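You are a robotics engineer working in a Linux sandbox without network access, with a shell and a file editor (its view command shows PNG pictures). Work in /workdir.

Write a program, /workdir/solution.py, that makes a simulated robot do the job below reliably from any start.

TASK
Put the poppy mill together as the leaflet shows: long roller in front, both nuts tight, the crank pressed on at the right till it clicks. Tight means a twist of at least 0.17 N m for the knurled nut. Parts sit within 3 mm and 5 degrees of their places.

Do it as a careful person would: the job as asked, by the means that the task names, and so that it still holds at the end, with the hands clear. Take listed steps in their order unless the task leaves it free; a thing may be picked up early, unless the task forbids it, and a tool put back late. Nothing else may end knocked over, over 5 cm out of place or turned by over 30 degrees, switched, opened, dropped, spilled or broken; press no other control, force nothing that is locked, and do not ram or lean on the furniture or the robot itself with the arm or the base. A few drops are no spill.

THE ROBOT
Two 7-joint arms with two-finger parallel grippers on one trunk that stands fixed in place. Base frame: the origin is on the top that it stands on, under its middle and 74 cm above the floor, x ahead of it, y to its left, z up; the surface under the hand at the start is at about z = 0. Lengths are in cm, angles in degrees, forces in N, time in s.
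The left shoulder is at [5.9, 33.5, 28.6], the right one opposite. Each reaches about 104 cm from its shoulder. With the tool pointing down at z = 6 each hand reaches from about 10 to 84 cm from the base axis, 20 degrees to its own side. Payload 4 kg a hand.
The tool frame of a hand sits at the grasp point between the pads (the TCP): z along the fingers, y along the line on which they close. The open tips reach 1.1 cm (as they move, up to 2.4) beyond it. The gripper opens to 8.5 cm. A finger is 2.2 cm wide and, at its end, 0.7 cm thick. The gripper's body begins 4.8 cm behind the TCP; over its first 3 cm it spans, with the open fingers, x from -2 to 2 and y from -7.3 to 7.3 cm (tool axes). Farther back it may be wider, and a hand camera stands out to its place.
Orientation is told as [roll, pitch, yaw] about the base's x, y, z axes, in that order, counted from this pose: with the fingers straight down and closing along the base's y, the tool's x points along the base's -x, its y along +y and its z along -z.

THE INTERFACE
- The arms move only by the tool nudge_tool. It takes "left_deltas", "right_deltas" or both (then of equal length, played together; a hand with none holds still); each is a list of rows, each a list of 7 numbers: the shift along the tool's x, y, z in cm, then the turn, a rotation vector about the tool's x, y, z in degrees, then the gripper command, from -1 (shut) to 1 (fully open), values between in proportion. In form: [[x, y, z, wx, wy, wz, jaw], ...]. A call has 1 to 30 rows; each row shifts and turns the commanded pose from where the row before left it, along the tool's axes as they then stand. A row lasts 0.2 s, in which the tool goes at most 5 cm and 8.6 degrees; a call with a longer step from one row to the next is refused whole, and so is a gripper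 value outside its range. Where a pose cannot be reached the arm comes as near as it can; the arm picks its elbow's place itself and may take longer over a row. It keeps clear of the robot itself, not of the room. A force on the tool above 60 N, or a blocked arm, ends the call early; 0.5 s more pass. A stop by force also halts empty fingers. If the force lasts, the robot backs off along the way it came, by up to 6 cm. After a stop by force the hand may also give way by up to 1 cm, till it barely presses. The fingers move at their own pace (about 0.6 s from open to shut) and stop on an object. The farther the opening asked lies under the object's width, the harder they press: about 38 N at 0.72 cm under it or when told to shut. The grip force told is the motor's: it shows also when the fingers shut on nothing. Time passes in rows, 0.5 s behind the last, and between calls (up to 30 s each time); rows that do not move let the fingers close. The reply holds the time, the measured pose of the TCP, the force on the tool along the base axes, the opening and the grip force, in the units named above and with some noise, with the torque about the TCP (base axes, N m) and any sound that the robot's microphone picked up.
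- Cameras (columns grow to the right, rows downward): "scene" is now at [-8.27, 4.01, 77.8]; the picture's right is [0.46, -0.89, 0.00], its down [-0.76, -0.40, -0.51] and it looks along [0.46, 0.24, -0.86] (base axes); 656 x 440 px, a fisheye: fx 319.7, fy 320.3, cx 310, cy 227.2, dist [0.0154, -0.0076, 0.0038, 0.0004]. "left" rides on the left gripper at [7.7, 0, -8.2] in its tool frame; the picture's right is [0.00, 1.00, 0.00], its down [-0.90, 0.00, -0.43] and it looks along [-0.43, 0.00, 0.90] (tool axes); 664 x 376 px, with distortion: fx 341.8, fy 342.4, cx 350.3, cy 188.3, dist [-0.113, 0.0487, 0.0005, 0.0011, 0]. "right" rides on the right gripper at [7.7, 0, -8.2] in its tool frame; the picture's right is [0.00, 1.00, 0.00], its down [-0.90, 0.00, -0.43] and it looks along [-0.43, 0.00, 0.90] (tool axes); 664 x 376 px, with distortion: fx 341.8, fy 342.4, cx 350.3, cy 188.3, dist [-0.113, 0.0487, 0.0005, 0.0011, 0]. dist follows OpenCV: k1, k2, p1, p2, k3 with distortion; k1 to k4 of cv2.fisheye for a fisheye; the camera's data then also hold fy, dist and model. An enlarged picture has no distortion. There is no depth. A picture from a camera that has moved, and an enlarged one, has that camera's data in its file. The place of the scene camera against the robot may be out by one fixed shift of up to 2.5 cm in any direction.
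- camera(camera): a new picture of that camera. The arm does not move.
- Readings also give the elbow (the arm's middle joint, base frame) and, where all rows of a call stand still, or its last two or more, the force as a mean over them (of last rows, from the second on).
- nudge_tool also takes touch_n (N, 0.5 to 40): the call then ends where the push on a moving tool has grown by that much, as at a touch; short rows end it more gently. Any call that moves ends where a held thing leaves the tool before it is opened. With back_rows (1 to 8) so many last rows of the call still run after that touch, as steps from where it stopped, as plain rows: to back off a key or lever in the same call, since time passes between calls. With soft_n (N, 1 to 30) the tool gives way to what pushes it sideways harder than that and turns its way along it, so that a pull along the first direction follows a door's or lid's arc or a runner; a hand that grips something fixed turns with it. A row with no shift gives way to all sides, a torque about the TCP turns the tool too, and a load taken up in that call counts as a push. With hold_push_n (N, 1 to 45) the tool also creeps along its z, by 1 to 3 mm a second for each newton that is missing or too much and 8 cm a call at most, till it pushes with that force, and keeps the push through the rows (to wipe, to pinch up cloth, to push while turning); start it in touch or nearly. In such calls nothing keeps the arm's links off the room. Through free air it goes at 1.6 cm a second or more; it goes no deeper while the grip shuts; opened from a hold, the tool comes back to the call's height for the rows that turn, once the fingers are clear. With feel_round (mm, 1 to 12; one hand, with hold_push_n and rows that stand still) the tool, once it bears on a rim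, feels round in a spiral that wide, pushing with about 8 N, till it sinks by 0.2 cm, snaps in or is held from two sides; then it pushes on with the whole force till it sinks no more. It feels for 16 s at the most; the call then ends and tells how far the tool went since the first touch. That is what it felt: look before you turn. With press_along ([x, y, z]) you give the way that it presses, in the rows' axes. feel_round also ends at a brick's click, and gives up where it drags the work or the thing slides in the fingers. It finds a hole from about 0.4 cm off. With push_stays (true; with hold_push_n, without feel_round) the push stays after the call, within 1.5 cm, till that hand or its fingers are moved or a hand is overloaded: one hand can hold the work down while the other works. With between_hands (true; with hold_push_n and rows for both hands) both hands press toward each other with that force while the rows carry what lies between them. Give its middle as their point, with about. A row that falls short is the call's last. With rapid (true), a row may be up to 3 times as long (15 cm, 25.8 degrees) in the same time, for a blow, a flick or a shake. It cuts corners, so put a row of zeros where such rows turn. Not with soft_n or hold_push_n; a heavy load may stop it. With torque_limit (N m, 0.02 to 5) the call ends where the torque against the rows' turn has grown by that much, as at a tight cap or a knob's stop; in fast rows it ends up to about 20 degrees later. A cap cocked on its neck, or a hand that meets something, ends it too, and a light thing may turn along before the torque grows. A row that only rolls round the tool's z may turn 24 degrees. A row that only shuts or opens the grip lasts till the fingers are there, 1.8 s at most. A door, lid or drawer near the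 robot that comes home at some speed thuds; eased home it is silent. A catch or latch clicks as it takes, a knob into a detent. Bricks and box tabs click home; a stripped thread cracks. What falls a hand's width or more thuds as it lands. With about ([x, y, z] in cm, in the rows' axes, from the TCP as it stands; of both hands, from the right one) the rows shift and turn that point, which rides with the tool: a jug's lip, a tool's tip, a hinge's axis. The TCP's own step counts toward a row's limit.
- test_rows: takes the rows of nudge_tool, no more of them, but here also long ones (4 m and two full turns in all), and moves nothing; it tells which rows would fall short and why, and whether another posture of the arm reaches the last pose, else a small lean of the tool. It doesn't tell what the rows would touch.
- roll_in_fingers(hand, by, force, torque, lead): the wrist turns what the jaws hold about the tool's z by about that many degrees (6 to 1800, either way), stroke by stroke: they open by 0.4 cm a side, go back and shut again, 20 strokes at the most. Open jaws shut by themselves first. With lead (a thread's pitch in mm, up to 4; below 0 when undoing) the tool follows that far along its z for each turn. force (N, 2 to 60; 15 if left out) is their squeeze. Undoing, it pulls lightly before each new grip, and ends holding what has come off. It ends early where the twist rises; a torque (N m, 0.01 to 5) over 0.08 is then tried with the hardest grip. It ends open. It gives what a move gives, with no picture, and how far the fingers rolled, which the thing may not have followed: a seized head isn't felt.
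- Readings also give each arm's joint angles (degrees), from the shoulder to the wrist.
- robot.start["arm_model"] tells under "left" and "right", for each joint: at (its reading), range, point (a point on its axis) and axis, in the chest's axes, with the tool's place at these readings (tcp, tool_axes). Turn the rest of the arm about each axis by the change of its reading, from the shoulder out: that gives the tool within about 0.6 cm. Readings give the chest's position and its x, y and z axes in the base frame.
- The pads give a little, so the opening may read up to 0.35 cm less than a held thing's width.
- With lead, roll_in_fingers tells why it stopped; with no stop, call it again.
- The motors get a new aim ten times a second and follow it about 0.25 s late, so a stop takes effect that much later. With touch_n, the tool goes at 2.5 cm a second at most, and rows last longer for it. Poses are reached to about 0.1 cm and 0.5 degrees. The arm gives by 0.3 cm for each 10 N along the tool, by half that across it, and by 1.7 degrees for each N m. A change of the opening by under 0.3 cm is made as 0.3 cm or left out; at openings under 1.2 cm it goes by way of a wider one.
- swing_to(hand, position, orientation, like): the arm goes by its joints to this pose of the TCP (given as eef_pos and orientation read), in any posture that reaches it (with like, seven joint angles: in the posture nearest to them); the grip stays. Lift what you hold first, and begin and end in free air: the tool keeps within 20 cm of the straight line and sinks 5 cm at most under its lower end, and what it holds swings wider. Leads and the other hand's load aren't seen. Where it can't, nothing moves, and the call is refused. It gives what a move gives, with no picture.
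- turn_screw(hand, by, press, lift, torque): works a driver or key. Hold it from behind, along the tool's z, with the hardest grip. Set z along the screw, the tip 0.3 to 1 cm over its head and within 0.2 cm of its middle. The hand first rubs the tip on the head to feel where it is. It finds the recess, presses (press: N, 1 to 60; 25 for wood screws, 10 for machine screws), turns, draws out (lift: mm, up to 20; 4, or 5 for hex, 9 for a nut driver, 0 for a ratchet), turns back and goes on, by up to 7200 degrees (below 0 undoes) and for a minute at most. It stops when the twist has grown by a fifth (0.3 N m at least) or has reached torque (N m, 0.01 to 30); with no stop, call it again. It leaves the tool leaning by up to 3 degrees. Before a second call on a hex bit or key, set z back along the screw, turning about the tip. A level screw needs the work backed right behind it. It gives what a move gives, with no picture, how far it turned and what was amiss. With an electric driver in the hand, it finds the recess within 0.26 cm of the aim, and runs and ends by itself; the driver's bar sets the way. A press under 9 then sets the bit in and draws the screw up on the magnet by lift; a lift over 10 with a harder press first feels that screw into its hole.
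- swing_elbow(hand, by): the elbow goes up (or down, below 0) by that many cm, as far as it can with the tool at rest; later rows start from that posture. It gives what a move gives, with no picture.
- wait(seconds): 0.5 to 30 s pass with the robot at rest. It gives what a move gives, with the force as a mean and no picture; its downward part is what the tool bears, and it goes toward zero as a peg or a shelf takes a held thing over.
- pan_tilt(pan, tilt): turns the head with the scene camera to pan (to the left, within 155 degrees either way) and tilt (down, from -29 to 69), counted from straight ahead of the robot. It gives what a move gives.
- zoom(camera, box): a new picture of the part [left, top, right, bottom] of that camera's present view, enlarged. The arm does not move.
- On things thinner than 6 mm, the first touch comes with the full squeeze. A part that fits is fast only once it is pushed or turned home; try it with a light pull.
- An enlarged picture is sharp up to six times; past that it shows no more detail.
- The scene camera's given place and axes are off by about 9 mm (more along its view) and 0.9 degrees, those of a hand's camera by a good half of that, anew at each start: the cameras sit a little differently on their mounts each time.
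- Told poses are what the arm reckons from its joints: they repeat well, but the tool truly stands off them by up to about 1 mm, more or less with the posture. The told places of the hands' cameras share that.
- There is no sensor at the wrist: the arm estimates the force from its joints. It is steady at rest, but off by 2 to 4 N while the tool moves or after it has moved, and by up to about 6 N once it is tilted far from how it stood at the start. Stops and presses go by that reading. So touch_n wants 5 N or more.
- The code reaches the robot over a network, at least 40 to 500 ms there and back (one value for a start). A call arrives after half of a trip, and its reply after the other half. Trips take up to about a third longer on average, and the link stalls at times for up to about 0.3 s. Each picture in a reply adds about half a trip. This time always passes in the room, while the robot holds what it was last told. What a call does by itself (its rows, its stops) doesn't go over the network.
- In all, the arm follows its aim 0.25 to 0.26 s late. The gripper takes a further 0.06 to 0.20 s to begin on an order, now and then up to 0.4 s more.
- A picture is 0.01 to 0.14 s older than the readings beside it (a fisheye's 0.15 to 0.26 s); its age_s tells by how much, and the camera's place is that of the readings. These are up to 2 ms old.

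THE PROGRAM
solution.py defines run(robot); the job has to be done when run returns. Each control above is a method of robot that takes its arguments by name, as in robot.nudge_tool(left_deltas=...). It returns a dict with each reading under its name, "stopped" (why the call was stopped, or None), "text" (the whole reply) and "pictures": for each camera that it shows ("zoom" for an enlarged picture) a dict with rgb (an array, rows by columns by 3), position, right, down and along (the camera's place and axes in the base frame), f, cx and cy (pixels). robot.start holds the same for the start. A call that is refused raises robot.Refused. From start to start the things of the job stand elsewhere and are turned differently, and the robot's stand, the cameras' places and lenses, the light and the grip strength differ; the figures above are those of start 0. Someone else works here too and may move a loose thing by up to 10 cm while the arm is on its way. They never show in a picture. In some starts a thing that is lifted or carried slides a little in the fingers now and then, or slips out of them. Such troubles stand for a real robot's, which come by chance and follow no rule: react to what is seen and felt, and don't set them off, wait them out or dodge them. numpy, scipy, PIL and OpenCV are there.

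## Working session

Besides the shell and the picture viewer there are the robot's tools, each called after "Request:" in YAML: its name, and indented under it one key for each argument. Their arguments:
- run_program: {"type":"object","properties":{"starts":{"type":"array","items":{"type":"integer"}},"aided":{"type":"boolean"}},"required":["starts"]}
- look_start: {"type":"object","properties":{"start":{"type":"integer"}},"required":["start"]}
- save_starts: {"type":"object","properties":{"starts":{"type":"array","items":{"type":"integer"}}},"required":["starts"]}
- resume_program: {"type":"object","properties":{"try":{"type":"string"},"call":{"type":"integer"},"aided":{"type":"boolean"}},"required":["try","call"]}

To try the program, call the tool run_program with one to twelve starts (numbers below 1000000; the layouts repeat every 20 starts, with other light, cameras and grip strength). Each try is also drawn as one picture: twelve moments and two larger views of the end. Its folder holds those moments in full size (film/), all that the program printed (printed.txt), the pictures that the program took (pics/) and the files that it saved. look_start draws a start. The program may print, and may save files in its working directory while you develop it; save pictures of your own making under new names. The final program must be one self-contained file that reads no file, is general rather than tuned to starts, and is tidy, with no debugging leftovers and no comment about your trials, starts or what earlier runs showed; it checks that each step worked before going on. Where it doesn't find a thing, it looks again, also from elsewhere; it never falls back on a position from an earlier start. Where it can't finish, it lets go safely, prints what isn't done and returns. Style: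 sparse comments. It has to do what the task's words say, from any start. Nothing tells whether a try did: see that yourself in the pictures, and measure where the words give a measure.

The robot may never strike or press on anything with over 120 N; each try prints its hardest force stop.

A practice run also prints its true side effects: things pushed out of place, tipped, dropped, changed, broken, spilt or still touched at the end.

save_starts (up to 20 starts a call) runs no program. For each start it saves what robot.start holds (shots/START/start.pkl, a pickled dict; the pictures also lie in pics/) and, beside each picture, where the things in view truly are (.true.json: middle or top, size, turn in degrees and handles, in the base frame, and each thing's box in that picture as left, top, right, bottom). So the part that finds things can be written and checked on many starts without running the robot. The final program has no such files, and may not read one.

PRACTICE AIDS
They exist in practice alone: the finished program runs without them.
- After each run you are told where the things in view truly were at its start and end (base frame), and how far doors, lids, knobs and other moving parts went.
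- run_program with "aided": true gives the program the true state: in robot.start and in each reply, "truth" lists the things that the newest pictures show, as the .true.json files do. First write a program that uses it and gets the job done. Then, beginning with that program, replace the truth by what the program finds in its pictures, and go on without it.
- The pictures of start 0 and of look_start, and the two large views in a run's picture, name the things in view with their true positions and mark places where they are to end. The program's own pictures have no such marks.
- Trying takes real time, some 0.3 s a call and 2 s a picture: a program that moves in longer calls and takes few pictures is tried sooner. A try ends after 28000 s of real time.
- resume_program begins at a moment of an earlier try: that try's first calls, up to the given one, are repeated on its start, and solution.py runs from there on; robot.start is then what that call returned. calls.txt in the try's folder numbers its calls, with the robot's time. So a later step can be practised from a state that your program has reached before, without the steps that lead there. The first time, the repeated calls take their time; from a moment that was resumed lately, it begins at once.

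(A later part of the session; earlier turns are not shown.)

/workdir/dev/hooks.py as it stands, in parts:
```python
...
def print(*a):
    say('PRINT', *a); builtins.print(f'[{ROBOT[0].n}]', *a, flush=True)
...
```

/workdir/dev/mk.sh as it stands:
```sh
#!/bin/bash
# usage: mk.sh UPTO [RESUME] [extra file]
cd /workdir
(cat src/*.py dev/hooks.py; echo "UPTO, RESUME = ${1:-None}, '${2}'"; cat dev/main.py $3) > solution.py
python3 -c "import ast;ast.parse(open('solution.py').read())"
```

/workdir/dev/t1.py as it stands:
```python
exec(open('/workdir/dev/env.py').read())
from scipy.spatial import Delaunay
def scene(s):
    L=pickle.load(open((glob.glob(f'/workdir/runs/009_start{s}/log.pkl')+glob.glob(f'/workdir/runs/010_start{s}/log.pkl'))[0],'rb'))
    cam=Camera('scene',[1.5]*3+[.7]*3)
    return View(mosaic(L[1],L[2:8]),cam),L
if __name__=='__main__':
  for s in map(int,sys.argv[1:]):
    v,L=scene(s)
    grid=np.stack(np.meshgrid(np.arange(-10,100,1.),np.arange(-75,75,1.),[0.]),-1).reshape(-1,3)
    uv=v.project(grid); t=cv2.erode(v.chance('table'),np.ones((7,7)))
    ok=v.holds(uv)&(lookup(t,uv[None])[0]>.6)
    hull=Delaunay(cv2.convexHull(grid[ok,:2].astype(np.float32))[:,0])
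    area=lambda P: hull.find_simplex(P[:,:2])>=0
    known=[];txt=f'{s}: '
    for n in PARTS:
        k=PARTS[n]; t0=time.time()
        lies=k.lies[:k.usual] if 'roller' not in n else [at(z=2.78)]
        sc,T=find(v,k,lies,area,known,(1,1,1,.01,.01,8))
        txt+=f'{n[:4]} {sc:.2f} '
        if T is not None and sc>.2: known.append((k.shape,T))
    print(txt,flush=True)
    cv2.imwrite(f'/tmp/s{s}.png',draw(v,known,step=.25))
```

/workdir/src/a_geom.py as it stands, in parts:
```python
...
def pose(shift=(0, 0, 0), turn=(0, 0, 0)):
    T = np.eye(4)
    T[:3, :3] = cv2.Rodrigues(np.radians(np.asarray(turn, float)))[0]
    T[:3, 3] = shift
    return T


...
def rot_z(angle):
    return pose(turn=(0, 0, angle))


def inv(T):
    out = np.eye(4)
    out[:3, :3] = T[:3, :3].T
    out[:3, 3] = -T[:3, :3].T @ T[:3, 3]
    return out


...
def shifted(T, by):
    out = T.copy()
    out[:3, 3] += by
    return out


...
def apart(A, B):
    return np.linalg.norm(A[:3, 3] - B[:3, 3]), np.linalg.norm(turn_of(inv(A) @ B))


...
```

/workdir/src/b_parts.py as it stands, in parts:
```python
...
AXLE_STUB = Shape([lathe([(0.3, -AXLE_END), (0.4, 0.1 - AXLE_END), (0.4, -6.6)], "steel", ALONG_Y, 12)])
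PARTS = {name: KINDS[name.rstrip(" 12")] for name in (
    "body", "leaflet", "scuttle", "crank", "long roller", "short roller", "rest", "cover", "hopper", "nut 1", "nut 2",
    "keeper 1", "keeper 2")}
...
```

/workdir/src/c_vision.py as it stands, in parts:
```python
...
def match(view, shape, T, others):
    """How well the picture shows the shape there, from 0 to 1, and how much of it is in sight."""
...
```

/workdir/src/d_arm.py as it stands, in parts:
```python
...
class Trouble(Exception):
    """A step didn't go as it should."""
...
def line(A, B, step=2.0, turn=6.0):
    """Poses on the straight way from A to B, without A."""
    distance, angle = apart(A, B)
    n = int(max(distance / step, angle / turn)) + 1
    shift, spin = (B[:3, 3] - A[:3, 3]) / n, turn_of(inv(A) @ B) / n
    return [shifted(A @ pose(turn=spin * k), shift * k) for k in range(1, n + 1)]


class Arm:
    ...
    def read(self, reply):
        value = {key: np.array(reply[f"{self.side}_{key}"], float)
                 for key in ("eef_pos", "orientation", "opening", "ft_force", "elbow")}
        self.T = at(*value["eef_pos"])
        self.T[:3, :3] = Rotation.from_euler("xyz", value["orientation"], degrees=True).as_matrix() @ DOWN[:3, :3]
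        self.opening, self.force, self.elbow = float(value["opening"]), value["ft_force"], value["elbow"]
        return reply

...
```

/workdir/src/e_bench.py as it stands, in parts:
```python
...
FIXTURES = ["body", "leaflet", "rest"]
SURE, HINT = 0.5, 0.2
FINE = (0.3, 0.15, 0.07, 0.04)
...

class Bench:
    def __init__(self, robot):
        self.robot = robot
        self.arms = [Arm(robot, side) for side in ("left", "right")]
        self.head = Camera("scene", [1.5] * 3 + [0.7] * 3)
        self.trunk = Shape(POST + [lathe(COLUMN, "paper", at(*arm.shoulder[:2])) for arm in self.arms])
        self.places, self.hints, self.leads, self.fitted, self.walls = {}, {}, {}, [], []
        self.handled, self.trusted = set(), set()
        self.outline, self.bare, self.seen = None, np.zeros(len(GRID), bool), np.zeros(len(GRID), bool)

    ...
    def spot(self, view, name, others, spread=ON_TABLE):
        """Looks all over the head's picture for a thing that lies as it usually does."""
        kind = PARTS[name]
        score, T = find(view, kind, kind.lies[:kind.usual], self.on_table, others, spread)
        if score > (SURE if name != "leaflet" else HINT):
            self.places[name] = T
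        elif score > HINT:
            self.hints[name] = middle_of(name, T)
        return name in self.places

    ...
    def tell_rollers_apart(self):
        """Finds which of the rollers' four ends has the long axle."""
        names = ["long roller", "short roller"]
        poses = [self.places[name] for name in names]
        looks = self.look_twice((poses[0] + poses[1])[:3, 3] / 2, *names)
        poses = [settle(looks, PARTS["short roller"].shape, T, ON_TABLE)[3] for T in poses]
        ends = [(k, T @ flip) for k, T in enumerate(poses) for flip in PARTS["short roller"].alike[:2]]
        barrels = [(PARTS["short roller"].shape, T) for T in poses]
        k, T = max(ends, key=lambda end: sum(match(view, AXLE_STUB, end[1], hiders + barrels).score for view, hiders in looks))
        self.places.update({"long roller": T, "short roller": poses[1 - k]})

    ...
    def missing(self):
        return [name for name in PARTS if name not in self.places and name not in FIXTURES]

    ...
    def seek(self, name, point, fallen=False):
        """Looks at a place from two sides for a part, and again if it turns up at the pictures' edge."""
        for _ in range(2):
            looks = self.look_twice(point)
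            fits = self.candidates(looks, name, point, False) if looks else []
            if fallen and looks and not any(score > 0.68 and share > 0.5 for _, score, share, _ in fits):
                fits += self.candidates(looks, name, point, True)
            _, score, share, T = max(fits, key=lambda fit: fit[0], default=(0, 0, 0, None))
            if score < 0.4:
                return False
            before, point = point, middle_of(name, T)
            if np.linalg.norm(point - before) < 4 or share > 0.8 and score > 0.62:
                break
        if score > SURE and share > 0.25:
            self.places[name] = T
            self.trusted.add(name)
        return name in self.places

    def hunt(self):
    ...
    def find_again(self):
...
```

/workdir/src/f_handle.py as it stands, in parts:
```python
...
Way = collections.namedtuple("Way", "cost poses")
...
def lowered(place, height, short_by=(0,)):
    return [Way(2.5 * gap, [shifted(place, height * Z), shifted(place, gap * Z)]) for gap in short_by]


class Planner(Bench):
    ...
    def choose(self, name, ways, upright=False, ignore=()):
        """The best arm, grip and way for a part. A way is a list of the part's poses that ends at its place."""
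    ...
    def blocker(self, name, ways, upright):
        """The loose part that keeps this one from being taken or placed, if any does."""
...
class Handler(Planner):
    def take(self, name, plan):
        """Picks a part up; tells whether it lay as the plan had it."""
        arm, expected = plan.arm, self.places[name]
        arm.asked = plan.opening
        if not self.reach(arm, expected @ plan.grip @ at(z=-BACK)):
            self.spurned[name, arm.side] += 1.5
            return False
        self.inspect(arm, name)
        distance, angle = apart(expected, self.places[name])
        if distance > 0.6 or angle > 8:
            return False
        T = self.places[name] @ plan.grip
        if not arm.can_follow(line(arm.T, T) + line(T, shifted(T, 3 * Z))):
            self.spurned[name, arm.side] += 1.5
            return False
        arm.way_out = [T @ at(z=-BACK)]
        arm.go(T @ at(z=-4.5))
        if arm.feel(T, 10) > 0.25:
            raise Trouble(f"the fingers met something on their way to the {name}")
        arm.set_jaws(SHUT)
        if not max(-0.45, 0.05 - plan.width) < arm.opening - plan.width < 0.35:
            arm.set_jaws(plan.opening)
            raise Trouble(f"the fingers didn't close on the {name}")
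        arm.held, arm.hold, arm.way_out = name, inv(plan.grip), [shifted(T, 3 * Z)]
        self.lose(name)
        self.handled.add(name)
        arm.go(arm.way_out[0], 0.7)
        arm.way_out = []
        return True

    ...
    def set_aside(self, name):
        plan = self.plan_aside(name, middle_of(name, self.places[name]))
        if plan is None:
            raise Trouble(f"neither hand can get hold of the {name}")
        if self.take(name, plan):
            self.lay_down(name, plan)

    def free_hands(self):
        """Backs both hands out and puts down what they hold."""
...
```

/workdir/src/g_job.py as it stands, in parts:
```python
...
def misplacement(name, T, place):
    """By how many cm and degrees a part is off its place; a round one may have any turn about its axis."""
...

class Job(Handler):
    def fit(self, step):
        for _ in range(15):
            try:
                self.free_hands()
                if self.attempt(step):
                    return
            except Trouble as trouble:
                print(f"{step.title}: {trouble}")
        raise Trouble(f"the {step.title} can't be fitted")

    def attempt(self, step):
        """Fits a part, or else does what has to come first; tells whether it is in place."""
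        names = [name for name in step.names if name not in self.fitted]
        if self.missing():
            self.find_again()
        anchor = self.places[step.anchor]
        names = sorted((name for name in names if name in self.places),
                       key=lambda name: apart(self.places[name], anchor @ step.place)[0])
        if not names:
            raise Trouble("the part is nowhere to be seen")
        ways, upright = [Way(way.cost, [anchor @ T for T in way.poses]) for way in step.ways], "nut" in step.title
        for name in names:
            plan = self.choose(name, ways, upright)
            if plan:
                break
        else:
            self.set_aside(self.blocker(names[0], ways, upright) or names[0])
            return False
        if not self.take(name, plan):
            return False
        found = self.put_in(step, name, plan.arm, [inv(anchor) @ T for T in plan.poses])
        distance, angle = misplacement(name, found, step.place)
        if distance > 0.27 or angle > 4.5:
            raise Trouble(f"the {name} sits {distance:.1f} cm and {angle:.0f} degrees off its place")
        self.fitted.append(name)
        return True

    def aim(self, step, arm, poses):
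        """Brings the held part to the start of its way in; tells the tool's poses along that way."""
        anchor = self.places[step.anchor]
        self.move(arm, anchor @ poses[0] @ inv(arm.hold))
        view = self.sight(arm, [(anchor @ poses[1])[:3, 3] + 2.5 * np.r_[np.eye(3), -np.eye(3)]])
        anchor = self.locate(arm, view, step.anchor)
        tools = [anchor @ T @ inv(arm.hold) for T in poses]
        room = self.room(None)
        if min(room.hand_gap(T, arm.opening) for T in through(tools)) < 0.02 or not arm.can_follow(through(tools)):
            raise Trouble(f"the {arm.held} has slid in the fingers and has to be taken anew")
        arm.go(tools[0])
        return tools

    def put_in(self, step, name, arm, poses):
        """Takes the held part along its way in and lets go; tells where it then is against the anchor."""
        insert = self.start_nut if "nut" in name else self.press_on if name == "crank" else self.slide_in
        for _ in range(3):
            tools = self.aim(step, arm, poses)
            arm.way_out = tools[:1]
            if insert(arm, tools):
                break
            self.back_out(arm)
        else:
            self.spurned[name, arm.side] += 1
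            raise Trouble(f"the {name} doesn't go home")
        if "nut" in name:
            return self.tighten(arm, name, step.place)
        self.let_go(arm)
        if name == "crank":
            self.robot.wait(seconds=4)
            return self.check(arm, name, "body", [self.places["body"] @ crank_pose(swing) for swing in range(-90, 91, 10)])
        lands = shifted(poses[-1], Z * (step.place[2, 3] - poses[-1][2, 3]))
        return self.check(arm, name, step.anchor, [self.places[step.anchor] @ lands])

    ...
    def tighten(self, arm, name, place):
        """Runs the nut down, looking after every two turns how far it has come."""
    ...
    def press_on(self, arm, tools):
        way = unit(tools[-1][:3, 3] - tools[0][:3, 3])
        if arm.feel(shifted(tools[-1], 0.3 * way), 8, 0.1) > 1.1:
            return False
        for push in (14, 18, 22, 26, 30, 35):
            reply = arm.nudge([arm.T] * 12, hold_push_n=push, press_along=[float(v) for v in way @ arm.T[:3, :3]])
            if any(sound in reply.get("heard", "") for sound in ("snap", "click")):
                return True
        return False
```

View /workdir/start0/pics/000_scene.png

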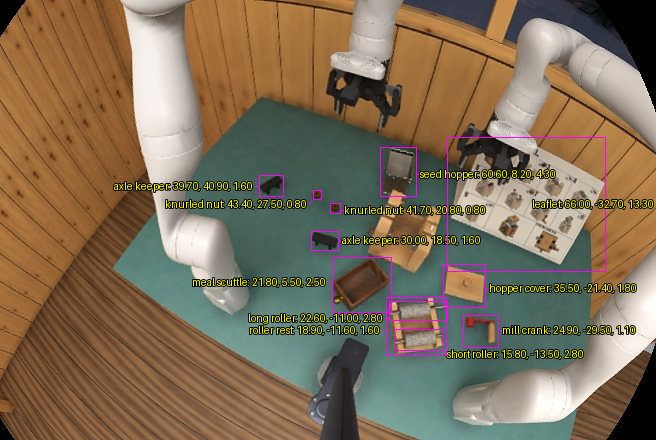

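```bash
cd /workdir; export OMP_NUM_THREADS=1 OPENBLAS_NUM_THREADS=1; (python3 dev/t1.py $(seq 100 109) > /tmp/t1a.txt &  python3 dev/t1.py $(seq 110 119) > /tmp/t1b.txt; wait); cat /tmp/t1a.txt /tmp/t1b.txt; ls runs | tail -12
```

```text
100: body 0.82 leaf 0.66 scut 0.85 cran 0.81 long 0.73 shor 0.74 rest 0.78 cove 0.84 hopp 0.83 nut  0.89 nut  0.88 keep 0.89 keep 0.86 
101: body 0.88 leaf 0.80 scut 0.85 cran 0.14 long 0.68 shor 0.71 rest 0.84 cove 0.83 hopp 0.78 nut  0.88 nut  0.80 keep 0.95 keep 0.79 
102: body 0.84 leaf 0.78 scut 0.84 cran 0.73 long 0.71 shor 0.67 rest 0.80 cove 0.82 hopp 0.81 nut  0.85 nut  0.82 keep 0.89 keep 0.88 
103: body 0.84 leaf 0.70 scut 0.83 cran 0.77 long 0.65 shor 0.67 rest 0.74 cove 0.79 hopp 0.84 nut  0.90 nut  0.86 keep 0.93 keep 0.81 
104: body 0.82 leaf 0.79 scut 0.84 cran 0.75 long 0.62 shor 0.66 rest 0.77 cove 0.88 hopp 0.73 nut  0.88 nut  0.85 keep 0.87 keep 0.84 
105: body 0.84 leaf 0.75 scut 0.86 cran 0.78 long 0.69 shor 0.65 rest 0.83 cove 0.82 hopp 0.76 nut  0.83 nut  0.80 keep 0.85 keep 0.74 
106: body 0.83 leaf 0.73 scut 0.87 cran 0.81 long 0.71 shor 0.78 rest 0.85 cove 0.91 hopp 0.87 nut  0.88 nut  0.87 keep 0.92 keep 0.60 
107: body 0.86 leaf 0.68 scut 0.88 cran 0.77 long 0.67 shor 0.64 rest 0.82 cove 0.90 hopp 0.86 nut  0.88 nut  0.74 keep 0.87 keep 0.86 
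108: body 0.80 leaf 0.76 scut 0.85 cran 0.00 long 0.68 shor 0.76 rest 0.79 cove 0.81 hopp 0.83 nut  0.91 nut  0.85 keep 0.87 keep 0.87 
109: body 0.86 leaf 0.77 scut 0.83 cran 0.79 long 0.68 shor 0.68 rest 0.82 cove 0.92 hopp 0.76 nut  0.87 nut  0.82 keep 0.85 keep 0.82 
110: body 0.82 leaf 0.63 scut 0.85 cran 0.80 long 0.65 shor 0.69 rest 0.83 cove 0.82 hopp 0.82 nut  0.86 nut  0.81 keep 0.86 keep 0.75 
111: body 0.83 leaf 0.53 scut 0.82 cran 0.69 long 0.78 shor 0.73 rest 0.73 cove 0.82 hopp 0.81 nut  0.80 nut  0.76 keep 0.90 keep 0.84 
112: body 0.74 leaf 0.74 scut 0.86 cran 0.70 long 0.69 shor 0.73 rest 0.77 cove 0.86 hopp 0.84 nut  0.87 nut  0.85 keep 0.91 keep 0.83 
113: body 0.88 leaf 0.77 scut 0.88 cran 0.84 long 0.73 shor 0.73 rest 0.83 cove 0.85 hopp 0.86 nut  0.87 nut  0.83 keep 0.92 keep 0.90 
114: body 0.84 leaf 0.79 scut 0.82 cran 0.80 long 0.71 shor 0.75 rest 0.80 cove 0.83 hopp 0.83 nut  0.89 nut  0.84 keep 0.96 keep 0.77 
115: body 0.89 leaf 0.79 scut 0.87 cran 0.54 long 0.75 shor 0.71 rest 0.82 cove 0.82 hopp 0.87 nut  0.85 nut  0.81 keep 0.90 keep 0.86 
116: body 0.87 leaf 0.81 scut 0.82 cran 0.82 long 0.72 shor 0.74 rest 0.82 cove 0.82 hopp 0.83 nut  0.88 nut  0.82 keep 0.89 keep 0.82 
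117: body 0.82 leaf 0.80 scut 0.83 cran 0.80 long 0.68 shor 0.69 rest 0.72 cove 0.87 hopp 0.89 nut  0.86 nut  0.85 keep 0.88 keep 0.77 
118: body 0.85 leaf 0.72 scut 0.84 cran 0.21 long 0.70 shor 0.75 rest 0.78 cove 0.91 hopp 0.84 nut  0.81 nut  0.80 keep 0.87 keep 0.80 
119: body 0.81 leaf 0.79 scut 0.82 cran 0.33 long 0.72 shor 0.75 rest 0.82 cove 0.84 hopp 0.77 nut  0.88 nut  0.83 keep 0.90 keep 0.88 
013_start0
014_start0
015_start0
016_start0
017_start0
018_start0
019_start1
019_start2
019_start3
019_start4
019_start5
019_start6
```

```bash
cd /workdir; python3 - <<'EOF'
import re
def sub(path, old, new):
    s = open(path).read()
    assert s.count(old) == 1, (path, old, s.count(old))
    open(path, 'w').write(s.replace(old, new))

sub('src/e_bench.py', 'SURE, HINT = 0.5, 0.2', 'PLAIN, SURE, HINT = 0.66, 0.5, 0.2')
sub('src/e_bench.py', 'if score > (SURE if name != "leaflet" else HINT):',
    'if score > (HINT if name == "leaflet" else SURE if name in FIXTURES or "roller" in name else PLAIN):')
# the long roller's direction after a new find
sub('src/e_bench.py', '''        if score > SURE and share > 0.25:
            self.places[name] = T
''', '''        if score > SURE and share > 0.25:
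            if name == "long roller":
                T = max((T, T @ rot_z(180)), key=lambda P: stub_score(looks, P, [P]))
            self.places[name] = T
''')
sub('src/e_bench.py', '''        barrels = [(PARTS["short roller"].shape, T) for T in poses]
        k, T = max(ends, key=lambda end: sum(match(view, AXLE_STUB, end[1], hiders + barrels).score for view, hiders in looks))
''', '''        k, T = max(ends, key=lambda end: stub_score(looks, end[1], poses))
''')
sub('src/e_bench.py', '''class Bench:
''', '''def stub_score(looks, T, rollers):
    """How well the views show the long end of an axle on a roller with this pose."""
    barrels = [(PARTS["short roller"].shape, P) for P in rollers]
    return sum(match(view, AXLE_STUB, T, hiders + barrels).score for view, hiders in looks)


class Bench:
''')
sub('src/f_handle.py', '''    def take(self, name, plan):
        """Picks a part up; tells whether it lay as the plan had it."""''',
'''    def take(self, name, plan, lift=3 * Z):
        """Picks a part up; tells whether it lay as the plan had it."""''')
sub('src/f_handle.py', 'line(T, shifted(T, 3 * Z))):\n            self.spurned', 'line(T, shifted(T, lift))):\n            self.spurned')
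sub('src/f_handle.py', 'inv(plan.grip), [shifted(T, 3 * Z)]', 'inv(plan.grip), [shifted(T, lift)]')

s = open('src/g_job.py').read()
a = s.index('class Job(Handler):'); b = s.index('    def aim(self')
s = s[:a] + '''class Job(Handler):
    def fit(self, step):
        for _ in range(15):
            try:
                self.free_hands()
                if self.attempt(step):
                    return
            except (Trouble, self.robot.Refused) as trouble:
                print(f"{step.title}: {trouble}")
        raise Trouble(f"the {step.title} can't be fitted")

    def attempt(self, step):
        """Fits a part, or else does what has to come first; tells whether it is in place."""
        if self.missing():
            self.find_again()
        anchor = self.places[step.anchor]
        names = sorted((name for name in step.names if name in self.places and name not in self.fitted),
                       key=lambda name: apart(self.places[name], anchor @ step.place)[0])
        if not names:
            raise Trouble("the part is nowhere to be seen")
        name, found = names[0], inv(anchor) @ self.places[names[0]]
        distance, angle = misplacement(name, found, step.place)
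        if "nut" in name and distance < 0.9 and angle < 10:
            plan = self.choose(name, lowered(self.places[name], 0), True)
            if plan is None or not self.take(name, plan, 0 * Z):
                return False
            found = self.tighten(plan.arm, name, step.place)
        elif not in_place(name, found, step.place) or name == "crank" and not self.clicked:
            ways, upright = [Way(way.cost, [anchor @ T for T in way.poses]) for way in step.ways], "nut" in name
            plans = ((name, self.choose(name, ways, upright)) for name in names)
            name, plan = next(((name, plan) for name, plan in plans if plan), (name, None))
            if plan is None:
                self.set_aside(self.blocker(name, ways, upright) or name)
                return False
            on_axle = name == "crank" and distance < 2 and angle < 15
            if not self.take(name, plan, 3 * (-anchor[:3, 1] if on_axle else Z)):
                return False
            found = self.put_in(step, name, plan.arm, [inv(anchor) @ T for T in plan.poses])
        if not in_place(name, found, step.place):
            raise Trouble("the {} sits {:.1f} cm and {:.0f} degrees off its place".format(name, *misplacement(name, found, step.place)))
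        self.fitted.append(name)
        return True

''' + s[b:]
s = s.replace('''class Job(Handler):
    def fit''', '''def in_place(name, T, place):
    distance, angle = misplacement(name, T, place)
    return distance < 0.27 and angle < 4.5


class Job(Handler):
    clicked = False

    def fit''')
s = s.replace('''            if any(sound in reply.get("heard", "") for sound in ("snap", "click")):
                return True
        return False
''', '''            self.clicked = any(sound in reply.get("heard", "") for sound in ("snap", "click"))
            if self.clicked:
                break
        return self.clicked
''')
s = s.replace('''            tools = self.aim(step, arm, poses)
            arm.way_out = tools[:1]
''', '''            tools = self.aim(step, arm, poses)
            arm.way_out, self.leads[name] = tools[:1], [self.places[step.anchor] @ poses[-1]]
''')
open('src/g_job.py', 'w').write(s)
EOF
dev/mk.sh None; echo ok
```

```text
ok
```

Request:
run_program:
  starts: [1,2,3,4,5,6]

```text
start 1: the program ran to its end; ended at 1053 s after 497 calls; force stops 0; side effects: none; picture: runs/020_start1/film.png
truly, at the start (base frame, cm): meal scuttle middle [19.9, 7.7, 2.5], turned -93.0 degrees; long roller middle [23.6, -25.0, 2.8], turned -34.0 degrees; short roller middle [18.4, -19.8, 2.8], turned -34.0 degrees; axle keeper middle [19.2, -3.9, 1.6], turned -144.0 degrees; axle keeper middle [35.3, 17.9, 1.6], turned 17.0 degrees; seed hopper middle [47.7, 14.7, 4.3], turned -142.0 degrees; hopper cover middle [39.6, -23.4, 1.8], turned 20.0 degrees; knurled nut middle [29.5, 25.3, 0.8], turned 92.0 degrees; knurled nut middle [46.3, 29.4, 0.8], turned -122.0 degrees; mill crank middle [16.7, -41.9, 1.1], turned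 -123.0 degrees; roller rest middle [21.4, -21.8, 1.6], turned -124.0 degrees
truly, at the end (base frame, cm): meal scuttle middle [38.3, -5.0, 3.7], turned -90.0 degrees; long roller middle [38.0, -6.5, 9.6], turned 0.0 degrees; short roller middle [41.7, -5.1, 9.6], turned 0.0 degrees; axle keeper middle [39.9, -10.8, 11.8], turned -90.0 degrees; axle keeper middle [39.7, 0.7, 11.8], turned 90.0 degrees; seed hopper middle [47.7, 14.7, 4.3], turned -142.0 degrees; hopper cover middle [39.6, -23.4, 1.8], turned 20.0 degrees; knurled nut middle [21.9, 4.0, 1.2], turned 59.0 degrees; knurled nut middle [39.8, 0.7, 14.2], turned -162.0 degrees; mill crank middle [16.7, -41.9, 1.1], turned -123.0 degrees; roller rest middle [21.4, -21.8, 1.6], turned -124.0 degrees
[173] left nut: the nut 2 slipped out of the fingers
[206] left nut: the nut 2 slipped out of the fingers
[252] ASIDE nut 2
[264] right nut: the fingers didn't close on the nut 2
[265] ASIDE nut 2
[268] right nut: the nut 2 isn't where it was
[285] ASIDE nut 2
[305] ASIDE nut 2
[321] ASIDE nut 2
[337] ASIDE nut 2
[353] ASIDE nut 2
[369] ASIDE nut 2
[385] ASIDE nut 2
[401] ASIDE nut 2
[417] ASIDE nut 2
[433] ASIDE nut 2
[449] ASIDE nut 2
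[465] ASIDE nut 2
[481] ASIDE nut 2
[497] TROUBLE the right nut can't be fitted

start 2: the program ran to its end; ended at 651 s after 405 calls; force stops 0; side effects: none; picture: runs/020_start2/film.png
truly, at the start (base frame, cm): meal scuttle middle [52.5, 17.1, 2.5], turned -13.0 degrees; long roller middle [42.2, -23.6, 2.8], turned -14.0 degrees; short roller middle [35.5, -20.6, 2.8], turned -14.0 degrees; axle keeper middle [27.4, 4.1, 1.6], turned -153.0 degrees; axle keeper middle [39.6, 18.1, 1.6], turned -115.0 degrees; seed hopper middle [57.7, -0.2, 4.3], turned -59.0 degrees; hopper cover middle [42.3, -39.2, 1.8], turned 88.0 degrees; knurled nut middle [35.5, 5.7, 0.8], turned -95.0 degrees; knurled nut middle [32.3, 21.5, 0.8], turned -176.0 degrees; mill crank middle [21.6, -28.1, 2.9], turned -164.0 degrees; roller rest middle [39.1, -21.4, 1.6], turned -104.0 degrees; leaflet middle [64.1, -41.6, 13.3], turned -93.0 degrees
truly, at the end (base frame, cm): meal scuttle middle [38.3, -4.9, 3.7], turned -90.0 degrees; long roller middle [37.9, -6.4, 9.6], turned 0.0 degrees; short roller middle [41.7, -5.0, 9.6], turned 180.0 degrees; axle keeper middle [39.8, 0.7, 11.8], turned -90.0 degrees; axle keeper middle [43.9, 18.0, 1.2], turned 90.0 degrees; seed hopper middle [57.8, -0.4, 4.3], turned -60.0 degrees; hopper cover middle [42.3, -39.2, 1.8], turned 88.0 degrees; knurled nut middle [35.5, 5.7, 0.8], turned -95.0 degrees; knurled nut middle [32.3, 21.5, 0.8], turned -176.0 degrees; mill crank middle [21.6, -28.1, 2.9], turned -164.0 degrees; roller rest middle [38.9, -21.4, 1.6], turned -104.0 degrees
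[149] right keeper: the keeper 2 slipped out of the fingers
[165] ASIDE keeper 2
[179] right keeper: the keeper 2 slipped out of the fingers
[197] ASIDE keeper 2
[213] ASIDE keeper 2
[229] ASIDE keeper 2
[245] ASIDE keeper 2
[261] ASIDE keeper 2
[277] ASIDE keeper 2
[293] ASIDE keeper 2
[309] ASIDE keeper 2
[325] ASIDE keeper 2
[341] ASIDE keeper 2
[357] ASIDE keeper 2
[373] ASIDE keeper 2
[389] ASIDE keeper 2
[405] TROUBLE the right keeper can't be fitted

start 3: the program ran to its end; ended at 732 s after 251 calls; force stops 0; side effects: none; picture: runs/020_start3/film.png
truly, at the start (base frame, cm): meal scuttle middle [18.9, -5.6, 2.5], turned -53.0 degrees; long roller middle [34.8, -23.6, 2.8], turned 8.0 degrees; short roller middle [27.5, -23.2, 2.8], turned 8.0 degrees; axle keeper middle [12.1, 6.9, 1.6], turned 78.0 degrees; axle keeper middle [34.2, 18.4, 1.6], turned 27.0 degrees; seed hopper middle [61.2, 0.8, 4.3], turned 79.0 degrees; hopper cover middle [48.0, -30.3, 1.8], turned 100.0 degrees; knurled nut middle [47.7, 13.4, 0.8], turned -140.0 degrees; knurled nut middle [32.7, 29.0, 0.8], turned 40.0 degrees; mill crank middle [36.0, -43.5, 2.9], turned -164.0 degrees; roller rest middle [31.1, -22.7, 1.6], turned -82.0 degrees; leaflet middle [66.6, -32.1, 13.3], turned -91.0 degrees
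truly, at the end (base frame, cm): meal scuttle middle [38.3, -5.0, 3.7], turned -90.0 degrees; long roller middle [38.0, -6.3, 9.6], turned -180.0 degrees; short roller middle [41.7, -5.0, 9.6], turned -180.0 degrees; axle keeper middle [39.7, -10.7, 11.8], turned 90.0 degrees; axle keeper middle [39.8, 0.6, 11.8], turned 90.0 degrees; seed hopper middle [61.2, 0.8, 4.3], turned 79.0 degrees; hopper cover middle [48.0, -30.3, 1.8], turned 100.0 degrees; knurled nut middle [39.8, 0.7, 14.2], turned -163.0 degrees; knurled nut middle [39.8, -10.7, 14.2], turned 4.0 degrees; mill crank middle [38.0, -15.2, 6.3], turned 180.0 degrees; roller rest middle [30.9, -22.7, 1.6], turned -82.0 degrees; leaflet middle [66.6, -32.1, 13.3], turned -91.0 degrees
[129] caught keeper 1
[251] crank: the right arm was held up: out of reach
[251] ASIDE crank
[251] crank: neither hand can get hold of the crank
[251] ASIDE crank
[251] crank: neither hand can get hold of the crank
[251] ASIDE crank
[251] crank: neither hand can get hold of the crank
[251] ASIDE crank
[251] crank: neither hand can get hold of the crank
[251] ASIDE crank
[251] crank: neither hand can get hold of the crank
[251] ASIDE crank
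[251] crank: neither hand can get hold of the crank
[251] ASIDE crank
[251] crank: neither hand can get hold of the crank
[251] ASIDE crank
[251] crank: neither hand can get hold of the crank
[251] ASIDE crank
[251] crank: neither hand can get hold of the crank
[251] ASIDE crank
[251] crank: neither hand can get hold of the crank
[251] ASIDE crank
[251] crank: neither hand can get hold of the crank
[251] ASIDE crank
[251] crank: neither hand can get hold of the crank
[251] ASIDE crank
[251] crank: neither hand can get hold of the crank
[251] ASIDE crank
[251] crank: neither hand can get hold of the crank
[251] TROUBLE the crank can't be fitted

start 4: the program ran to its end; ended at 238 s after 135 calls; force stops 0; side effects: none; picture: runs/020_start4/film.png
truly, at the start (base frame, cm): meal scuttle middle [27.1, 11.8, 2.5], turned 172.0 degrees; long roller middle [44.2, -33.3, 2.8], turned -8.0 degrees; short roller middle [37.3, -30.9, 2.8], turned -8.0 degrees; axle keeper middle [49.0, 14.9, 1.6], turned -113.0 degrees; axle keeper middle [10.3, 9.4, 1.6], turned 53.0 degrees; seed hopper middle [58.0, -2.4, 4.3], turned -161.0 degrees; hopper cover middle [18.0, -8.0, 1.8], turned 154.0 degrees; knurled nut middle [42.4, 8.5, 0.8], turned -64.0 degrees; knurled nut middle [29.9, 30.9, 0.8], turned -33.0 degrees; mill crank middle [20.6, -33.3, 2.9], turned 154.0 degrees; roller rest middle [40.9, -31.4, 1.6], turned -98.0 degrees; leaflet middle [64.8, -33.2, 13.3], turned -91.0 degrees
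truly, at the end (base frame, cm): meal scuttle middle [11.2, 23.9, 3.9], turned -179.0 degrees; long roller middle [44.2, -33.3, 2.8], turned -8.0 degrees; short roller middle [37.3, -30.9, 2.8], turned -8.0 degrees; axle keeper middle [49.0, 14.9, 1.6], turned -113.0 degrees; axle keeper middle [10.3, 9.4, 1.6], turned 53.0 degrees; seed hopper middle [58.0, -2.4, 4.3], turned -161.0 degrees; hopper cover middle [18.0, -8.0, 1.8], turned 154.0 degrees; knurled nut middle [42.4, 8.5, 0.8], turned -64.0 degrees; knurled nut middle [29.9, 30.9, 0.8], turned -33.0 degrees; mill crank middle [20.6, -33.3, 2.9], turned 154.0 degrees
[50] scuttle: the scuttle isn't where it was
[75] scuttle: the scuttle slipped out of the fingers
[91] ASIDE scuttle
[99] scuttle: the fingers didn't close on the scuttle
[100] ASIDE scuttle
[103] ASIDE scuttle
[111] scuttle: the fingers didn't close on the scuttle
[112] ASIDE scuttle
[119] scuttle: the scuttle isn't where it was
[135] ASIDE scuttle
[135] scuttle: neither hand can get hold of the scuttle
[135] ASIDE scuttle
[135] scuttle: neither hand can get hold of the scuttle
[135] ASIDE scuttle
[135] scuttle: neither hand can get hold of the scuttle
[135] ASIDE scuttle
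[135] scuttle: neither hand can get hold of the scuttle
[135] ASIDE scuttle
[135] scuttle: neither hand can get hold of the scuttle
[135] ASIDE scuttle
[135] scuttle: neither hand can get hold of the scuttle
[135] ASIDE scuttle
[135] scuttle: neither hand can get hold of the scuttle
[135] ASIDE scuttle
[135] scuttle: neither hand can get hold of the scuttle
[135] ASIDE scuttle
[135] scuttle: neither hand can get hold of the scuttle
[135] TROUBLE the scuttle can't be fitted

start 5: the program ran to its end; ended at 916 s after 363 calls; force stops 0; side effects: none; picture: runs/020_start5/film.png
truly, at the start (base frame, cm): meal scuttle middle [17.1, 17.6, 2.5], turned -153.0 degrees; long roller middle [17.1, -21.4, 2.8], turned -24.0 degrees; short roller middle [11.1, -17.2, 2.8], turned -24.0 degrees; axle keeper middle [17.2, 4.8, 1.6], turned -118.0 degrees; axle keeper middle [45.9, 31.7, 1.6], turned -124.0 degrees; seed hopper middle [51.8, 0.3, 4.3], turned -151.0 degrees; hopper cover middle [36.4, -27.4, 1.8], turned 109.0 degrees; knurled nut middle [32.4, 21.0, 0.8], turned 55.0 degrees; knurled nut middle [37.7, 20.4, 0.8], turned -114.0 degrees; mill crank middle [22.8, -36.4, 1.1], turned 0.0 degrees; leaflet middle [60.7, -35.0, 13.3], turned -90.0 degrees; roller rest middle [14.5, -18.7, 1.6], turned -114.0 degrees
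truly, at the end (base frame, cm): meal scuttle middle [33.3, -5.0, 3.7], turned -90.0 degrees; long roller middle [32.9, -6.3, 9.6], turned -180.0 degrees; short roller middle [36.7, -4.9, 9.6], turned 180.0 degrees; axle keeper middle [34.7, 0.7, 11.8], turned -90.0 degrees; axle keeper middle [34.8, -10.8, 11.8], turned -90.0 degrees; seed hopper middle [34.7, -5.0, 15.9], turned -90.0 degrees; hopper cover middle [34.7, -5.0, 21.2], turned 90.0 degrees; knurled nut middle [34.8, -10.7, 14.2], turned -27.0 degrees; knurled nut middle [34.8, 0.7, 14.2], turned -140.0 degrees; mill crank middle [33.0, -15.2, 6.3], turned 0.0 degrees
[60] scuttle: the fingers didn't close on the scuttle
[64] scuttle: the scuttle isn't where it was
[121] scuttle: the right arm finds no clear way
[363] END

start 6: the program ran to its end; ended at 754 s after 840 calls; force stops 0; side effects: none; picture: runs/020_start6/film.png
truly, at the start (base frame, cm): meal scuttle middle [22.7, -9.9, 2.5], turned 119.0 degrees; long roller middle [31.7, -33.6, 2.8], turned 23.0 degrees; short roller middle [24.5, -35.2, 2.8], turned 23.0 degrees; axle keeper middle [48.3, -6.2, 1.6], turned 174.0 degrees; axle keeper middle [22.2, 3.1, 1.6], turned -74.0 degrees; seed hopper middle [53.8, 13.0, 4.3], turned 164.0 degrees; hopper cover middle [46.7, -26.9, 1.8], turned -112.0 degrees; knurled nut middle [42.7, 11.9, 0.8], turned -104.0 degrees; knurled nut middle [39.2, 20.3, 0.8], turned -93.0 degrees; mill crank middle [44.7, -42.1, 1.1], turned 142.0 degrees; roller rest middle [27.9, -33.7, 1.6], turned -67.0 degrees
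truly, at the end (base frame, cm): meal scuttle middle [45.9, 36.0, 2.5], turned -180.0 degrees; long roller middle [31.7, -33.6, 2.8], turned 23.0 degrees; short roller middle [24.5, -35.2, 2.8], turned 23.0 degrees; axle keeper middle [48.3, -6.2, 1.6], turned 174.0 degrees; axle keeper middle [22.2, 3.1, 1.6], turned -74.0 degrees; seed hopper middle [53.8, 13.0, 4.3], turned 164.0 degrees; hopper cover middle [46.7, -26.9, 1.8], turned -112.0 degrees; knurled nut middle [42.7, 11.9, 0.8], turned -104.0 degrees; knurled nut middle [39.2, 20.3, 0.8], turned -93.0 degrees; mill crank middle [44.7, -42.1, 1.1], turned 142.0 degrees
[592] ASIDE scuttle
[598] scuttle: the scuttle isn't where it was
[614] ASIDE scuttle
[632] ASIDE scuttle
[648] ASIDE scuttle
[664] ASIDE scuttle
[680] ASIDE scuttle
[696] ASIDE scuttle
[712] ASIDE scuttle
[728] ASIDE scuttle
[744] ASIDE scuttle
[760] ASIDE scuttle
[776] ASIDE scuttle
[792] ASIDE scuttle
[808] ASIDE scuttle
[824] ASIDE scuttle
[840] TROUBLE the scuttle can't be fitted
```

```bash
cd /workdir; awk -F'[][ ]' '$2>=160 && $2<=322' runs/020_start1/say.txt | cut -c1-230 | grep -v "match " | head -130
```

```text
[160 270s]   anchor [-0.06 -0.02 -0.03 -0.01  0.01 -0.08]
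[160 270s] CHECK keeper 2 [   0.12   -5.77   10.23    0.63    0.03 -179.99]
[160 270s] ==== STEP left nut
[160 270s] choose nut 2 right w 2.45 open 4.65 pick [29.57 25.31  2.79] tilt 0 roll 174 play 38 put [39.89  0.67 16.74] tilt 0 roll 180 play 49 0.3s
[162 276s]   travel left True [38.23 53.15 41.05] err [ 0.13 -0.01  0.22 -0.2  -0.5  -0.03] elbow off 2 [-12, 9, 26] 0.1s
[165 286s]   travel right True [29.57 25.31 10.79] err [ 0.02 -0.03  0.03 -0.1   0.3  -0.12] elbow off 3 [65, 54, -8] 0.1s
[166 286s]   inspect nut 2 [29.62 25.3   0.07 -0.1   0.03 -0.36] moved [0.08 0.47]
[169 291s]   feel short -0.02 err [ 0.04 -0.05  0.03  0.09 -0.2  -0.06] F [0.1 1.6 1.9]
[170 293s]   jaws 0.0 2.48 F [0.2 1.6 2. ]
[173 296s]    > nudge_tool stopped in row 3 (right hand): the held thing left the tool; the commanded pose is now the measured one None
[173 296s] PRINT left nut: the nut 2 slipped out of the fingers
[174 298s] FIND AGAIN
[177 306s]   travel right True [ 32.87 -59.86  41.05] err [-0.   -0.14 -0.24 -0.3   0.1  -0.02] elbow off 2 [-23, 9, 26] 0.1s
[184 306s]   find scene nut 0.83 [29.53 25.03 -0.   -0.   -0.   -0.96]
[186 314s]   travel left True [34.55 33.73 15.47] err [-0.07 -0.04  0.09  0.5   0.1  -0.  ] elbow off 2 [-6, 20, 14] 0.0s
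[189 318s]   travel left True [33.95 25.03 18.02] err [-0.06  0.09 -0.08 -0.1   0.3   0.  ] elbow off 1 [15, 8, -1] 0.0s
[190 318s]   looks 2 at [29.53 25.03  0.77]
[190 318s]   cand nut 2 False [270.96   0.79   1.  ] [29.52 25.02 -0.02 -0.    0.   -0.3 ] 1.8s
[190 318s]   cand nut 2 False [196.17   0.54   1.  ] [  29.46   24.98    1.8  -179.95   -4.43    0.  ] 1.8s
[190 318s]   cand nut 2 False [180.85   0.59   1.  ] [28.45 25.23  1.1  73.47 62.31 62.31] 1.8s
[190 318s] choose nut 2 right w 2.45 open 4.65 pick [29.52 25.02  2.77] tilt 0 roll 233 play 39 put [39.89  0.67 16.74] tilt 0 roll 240 play 49 0.3s
[194 327s]   travel left True [38.23 53.15 41.05] err [ 0.07  0.16  0.04 -0.2   0.2   0.12] elbow off 1 [-15, 9, 21] 0.1s
[197 336s]   travel right True [29.52 25.02 10.77] err [-0.12  0.03 -0.07  0.1  -0.1  -0.1 ] elbow off 0 [68, 53, 1] 0.1s
[198 336s]   inspect nut 2 [29.53 25.    0.06 -0.04  0.15  4.19] moved [0.08 4.5 ]
[201 341s]   feel short -0.1 err [ 0.04  0.03  0.1  -0.1  -0.15 -0.31] F [-0.2  1.8 -0.5]
[202 343s]   jaws 0.0 2.37 F [-0.8  1.8 -0.6]
[206 348s]    > nudge_tool stopped in row 5 (right hand): the held thing left the tool; the commanded pose is now the measured one thud
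[206 348s] PRINT left nut: the nut 2 slipped out of the fingers
[207 349s] FIND AGAIN
[209 356s]   travel right True [ 32.87 -59.86  41.05] err [-0.09 -0.12  0.13 -0.2   0.   -0.1 ] elbow off 4 [-13, 10, 41] 0.1s
[216 356s]   find scene nut 0.78 [30.83 16.4   0.    0.   -0.    0.07]
[218 365s]   travel left True [35.09 15.26 18.02] err [-0.05  0.03 -0.01 -0.   -0.   -0.2 ] elbow off 2 [23, 14, -10] 0.0s
[221 370s]   travel left True [28.62 12.57 18.02] err [-0.01 -0.02 -0.08  0.   -0.1   0.  ] elbow off 5 [14, 12, -33] 0.1s
[222 370s]   looks 2 at [30.83 16.4   0.78]
[222 370s]   cand nut 2 False [320.56   0.67   1.  ] [ 31.01  16.47   1.57 179.99  -1.71  -0.  ] 1.7s
[222 370s]   cand nut 2 False [204.75   0.66   1.  ] [31.04 16.43 -0.25  0.    0.   -0.98] 1.7s
[222 370s]   cand nut 2 False [194.25   0.59   1.  ] [30.34 16.71  1.33 77.26 55.04 55.04] 1.7s
[222 370s] choose nut 2 NONE {} 0.0s
[222 370s] choose nut 1 left w 2.45 open 4.65 pick [46.32 29.42  2.79] tilt 0 roll 278 play 19 put [39.89  0.67 16.74] tilt 0 roll 271 play 48 0.3s
[224 376s]   travel left True [46.32 29.42 10.79] err [-0.01  0.04 -0.04  0.1   0.2   0.03] elbow off 6 [-10, 30, -20] 0.0s
[225 376s]   inspect nut 1 [46.3  29.41  0.05  0.1  -0.02  6.04] moved [0.06 3.71]
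[228 381s]   feel short 0.03 err [-0.09  0.03 -0.03  0.   -0.2   0.04] F [ 0.9 -0.2 -0.7]
[229 383s]   jaws 0.0 2.48 F [ 0.1 -0.7 -0.9]
[233 389s]   travel left True [39.89  0.67 17.94] err [ 0.01  0.07 -0.04  0.2  -0.   -0.04] elbow off 8 [24, 32, -30] 0.1s
[234 389s]   sight hold [0.01 0.01 0.11] [ 0.22 -2.12  0.03]
[234 389s]   anchor [-0.07 -0.02 -0.02  0.   -0.   -0.  ]
[237 394s]   feel short 0.65 err [-0.04  0.09 -0.64  0.02  0.08 -0.01] F [ 1.1 -1.7  0.3]
[238 414s]   roll 240 0.27 False 240.0 z 16.8
[239 414s]   anchor [-0.07  0.05 -0.03  0.02 -0.01 -0.02]
[239 414s] CHECK nut 1 [ -0.04   5.71  14.01   0.58  -1.39 -29.79]
[241 474s]   roll 720 0.27 False 720.0 z 16.7
[242 474s]   anchor [-0.11  0.03 -0.03  0.02 -0.01 -0.03]
[242 474s] CHECK nut 1 [ -0.03   5.71  13.79   0.43  -1.29 -29.44]
[244 534s]   roll 720 0.27 False 720.0 z 16.6
[245 534s]   anchor [-0.07  0.06 -0.02  0.01 -0.01 -0.05]
[245 534s] CHECK nut 1 [ -0.02   5.71  13.59   0.46  -1.27 -28.95]
[247 588s]   roll 720 0.27 True 486.0 z 16.41
[248 588s]   anchor [-0.05 -0.01 -0.05 -0.   -0.   -0.02]
[248 588s] CHECK nut 1 [  0.01   5.71  13.48   1.51   0.19 -28.53]
[250 601s]   roll 120 0.27 True 1.0 z 16.28
[251 601s]   anchor [-0.06 -0.03 -0.06 -0.   -0.   -0.03]
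[251 601s] CHECK nut 1 [  0.01   5.73  13.45   1.74   0.24 -28.44]
[252 603s] ==== STEP right nut
[252 603s] choose nut 2 NONE {} 0.0s
[252 603s] choose nut 2 NONE {} 0.0s
[252 603s] PRINT ASIDE nut 2
[252 603s] choose nut 2 NONE {} 0.0s
[252 603s] choose nut 2 NONE {} 0.0s
[252 603s] choose nut 2 NONE {} 0.0s
[252 603s] choose nut 2 NONE {} 0.0s
[252 603s] choose nut 2 right w 2.45 open 4.65 pick [29.57 16.5   2.42] tilt 45 roll 322 play 18 put [20.6   4.81  2.69] tilt 45 roll 155 play 50 6.7s
[254 616s]   travel left True [38.23 53.15 41.05] err [ 0.08 -0.05  0.09 -0.2   0.1  -0.17] elbow off 0 [-28, 9, 5] 0.1s
[258 627s]   travel right True [23.92 16.61  8.07] err [ 0.02 -0.03  0.08 -0.27  0.   -0.13] elbow off 4 [103, 50, 13] 0.1s
[259 627s]   inspect nut 2 [  31.08   16.5     1.6  -179.96    2.33    0.13] moved [0.08 0.41]
[262 632s]   feel short -0.01 err [ 0.03  0.06  0.   -0.14  0.08  0.21] F [-2.7  2.7  0.2]
[263 634s]   jaws 0.0 0.0 F [-2.8  1.5  1.7]
[264 636s]   jaws 4.65 4.68 F [-3.3  1.8  0.9]
[264 636s] PRINT right nut: the fingers didn't close on the nut 2
[265 638s] choose nut 2 NONE {} 0.0s
[265 638s] choose nut 2 NONE {} 0.0s
[265 638s] PRINT ASIDE nut 2
[265 638s] choose nut 2 NONE {} 0.0s
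[265 638s] choose nut 2 NONE {} 0.0s
[265 638s] choose nut 2 NONE {} 0.0s
[265 638s] choose nut 2 NONE {} 0.0s
[265 638s] choose nut 2 right w 2.45 open 4.65 pick [29.64 16.54  2.45] tilt 45 roll 322 play 18 put [20.6   4.81  2.69] tilt 45 roll 155 play 50 6.9s
[267 647s]   travel right True [24.   16.68  8.11] err [ 0.    0.05 -0.02  0.09 -0.32  0.28] elbow off 4 [102, 50, 13] 0.0s
[268 647s] PRINT right nut: the nut 2 isn't where it was
[268 647s] FIND AGAIN
[272 657s]   travel right True [ 32.87 -59.86  41.05] err [ 0.07  0.16 -0.28  0.5  -0.1   0.3 ] elbow off 3 [-14, 9, 38] 0.1s
[279 657s]   find scene nut 0.77 [26.84  7.35  0.   -0.   -0.   -1.13]
[281 667s]   travel left True [25.7   3.08 18.02] err [-0.03  0.23  0.17 -0.2  -0.3   0.4 ] elbow off 7 [31, 20, -33] 0.1s
[284 671s]   travel left True [31.26  7.35 18.02] err [-0.09 -0.06 -0.01  0.    0.1  -0.  ] elbow off 2 [39, 16, -8] 0.1s
[285 671s]   looks 2 at [26.84  7.35  0.78]
[285 671s]   cand nut 2 False [294.97   0.65   1.  ] [ 27.04   7.4    1.54 179.99   1.78  -0.  ] 2.1s
[285 671s]   cand nut 2 False [186.38   0.63   1.  ] [27.06  7.36 -0.29  0.    0.   -0.15] 2.1s
[285 671s]   cand nut 2 False [185.86   0.57   1.  ] [26.32  7.47  1.29 71.29 66.06 66.06] 2.1s
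[285 671s] choose nut 2 NONE {} 0.0s
[285 671s] choose nut 2 NONE {} 0.0s
[285 671s] PRINT ASIDE nut 2
[285 671s] choose nut 2 NONE {} 0.0s
[285 671s] choose nut 2 NONE {} 0.0s
[285 671s] choose nut 2 NONE {} 0.0s
[285 671s] choose nut 2 NONE {} 0.0s
[285 671s] choose nut 2 right w 2.45 open 4.65 pick [25.64  7.75  2.38] tilt 45 roll 333 play 7 put [22.6   4.81  2.69] tilt 45 roll 155 play 51 7.3s
[287 686s]   travel left True [38.23 53.15 41.05] err [ 0.02 -0.27  0.02 -0.2  -0.1  -0.32] elbow off 2 [-10, 9, 28] 0.1s
[291 697s]   travel right True [20.14  9.1   8.04] err [-0.04  0.04  0.   -0.01  0.   -0.19] elbow off 0 [99, 48, 1] 0.1s
[292 697s]   inspect nut 2 [  27.09    7.43    1.58 -179.95   -3.75    0.15] moved [0.07 1.26]
[295 702s]   feel short 0.0 err [-0.05  0.06 -0.   -0.18  0.09 -0.  ] F [-2.3  1.   1.9]
[296 703s]   jaws 0.0 2.48 F [-2.6  1.3  3.7]
[299 710s]   travel right True [22.6   4.81  5.69] err [-0.01 -0.    0.04  0.1  -0.1   0.  ] elbow off 13 [74, 57, -31] 0.1s
[300 710s]   sight hold [0.   0.   0.04] [ 0.12 -1.98  0.22]
[302 715s]   feel short 0.25 err [-0.2  -0.   -0.15 -0.26  0.02  0.15] F [-3.3  1.4  1.5]
[303 717s]   jaws 4.48 4.45 F [-2.9  1.2  0.9]
[305 719s]   inspect nut 2 [ 23.39   4.57   1.31  12.85  91.06 -35.56] moved [0.2  0.85]
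[305 719s] choose nut 2 NONE {} 0.0s
[305 719s] choose nut 2 NONE {} 0.0s
[305 719s] PRINT ASIDE nut 2
[305 719s] choose nut 2 NONE {} 1.4s
[305 719s] choose nut 2 NONE {} 1.5s
[305 719s] choose nut 2 NONE {} 1.4s
[305 719s] choose nut 2 NONE {} 1.5s
[305 719s] choose nut 2 right w 2.45 open 4.65 pick [24.25  4.05  3.1 ] tilt 0 roll 95 play 20 put [22.19  3.89  3.03] tilt 0 roll 96 play 20 0.3s
[307 728s]   travel right True [24.23  4.01 11.1 ] err [ 0.03 -0.04 -0.09 -0.22 -0.1  -0.08] elbow off 18 [28, 41, -55] 0.0s
[308 728s]   inspect nut 2 [ 23.51   4.5    1.31  12.23  91.19 -34.93] moved [0.13 0.79]
[311 733s]   feel short 0.02 err [-0.1   0.02 -0.03 -0.22 -0.11 -0.2 ] F [-1.6  1.4 -0.2]
[312 735s]   jaws 0.0 2.48 F [-0.2  1.8  0.2]
[315 738s]   travel right True [22.19  3.89  6.03] err [-0.03  0.01  0.    0.   -0.1  -0.  ] elbow off 17 [34, 45, -49] 0.0s
[316 738s]   sight hold [0.1  0.01 0.1 ] [-0.08  0.89  0.08]
[318 742s]   feel short 0.14 err [-0.02 -0.01 -0.14  0.12  0.09  0.08] F [1.6 0.9 4.4]
```

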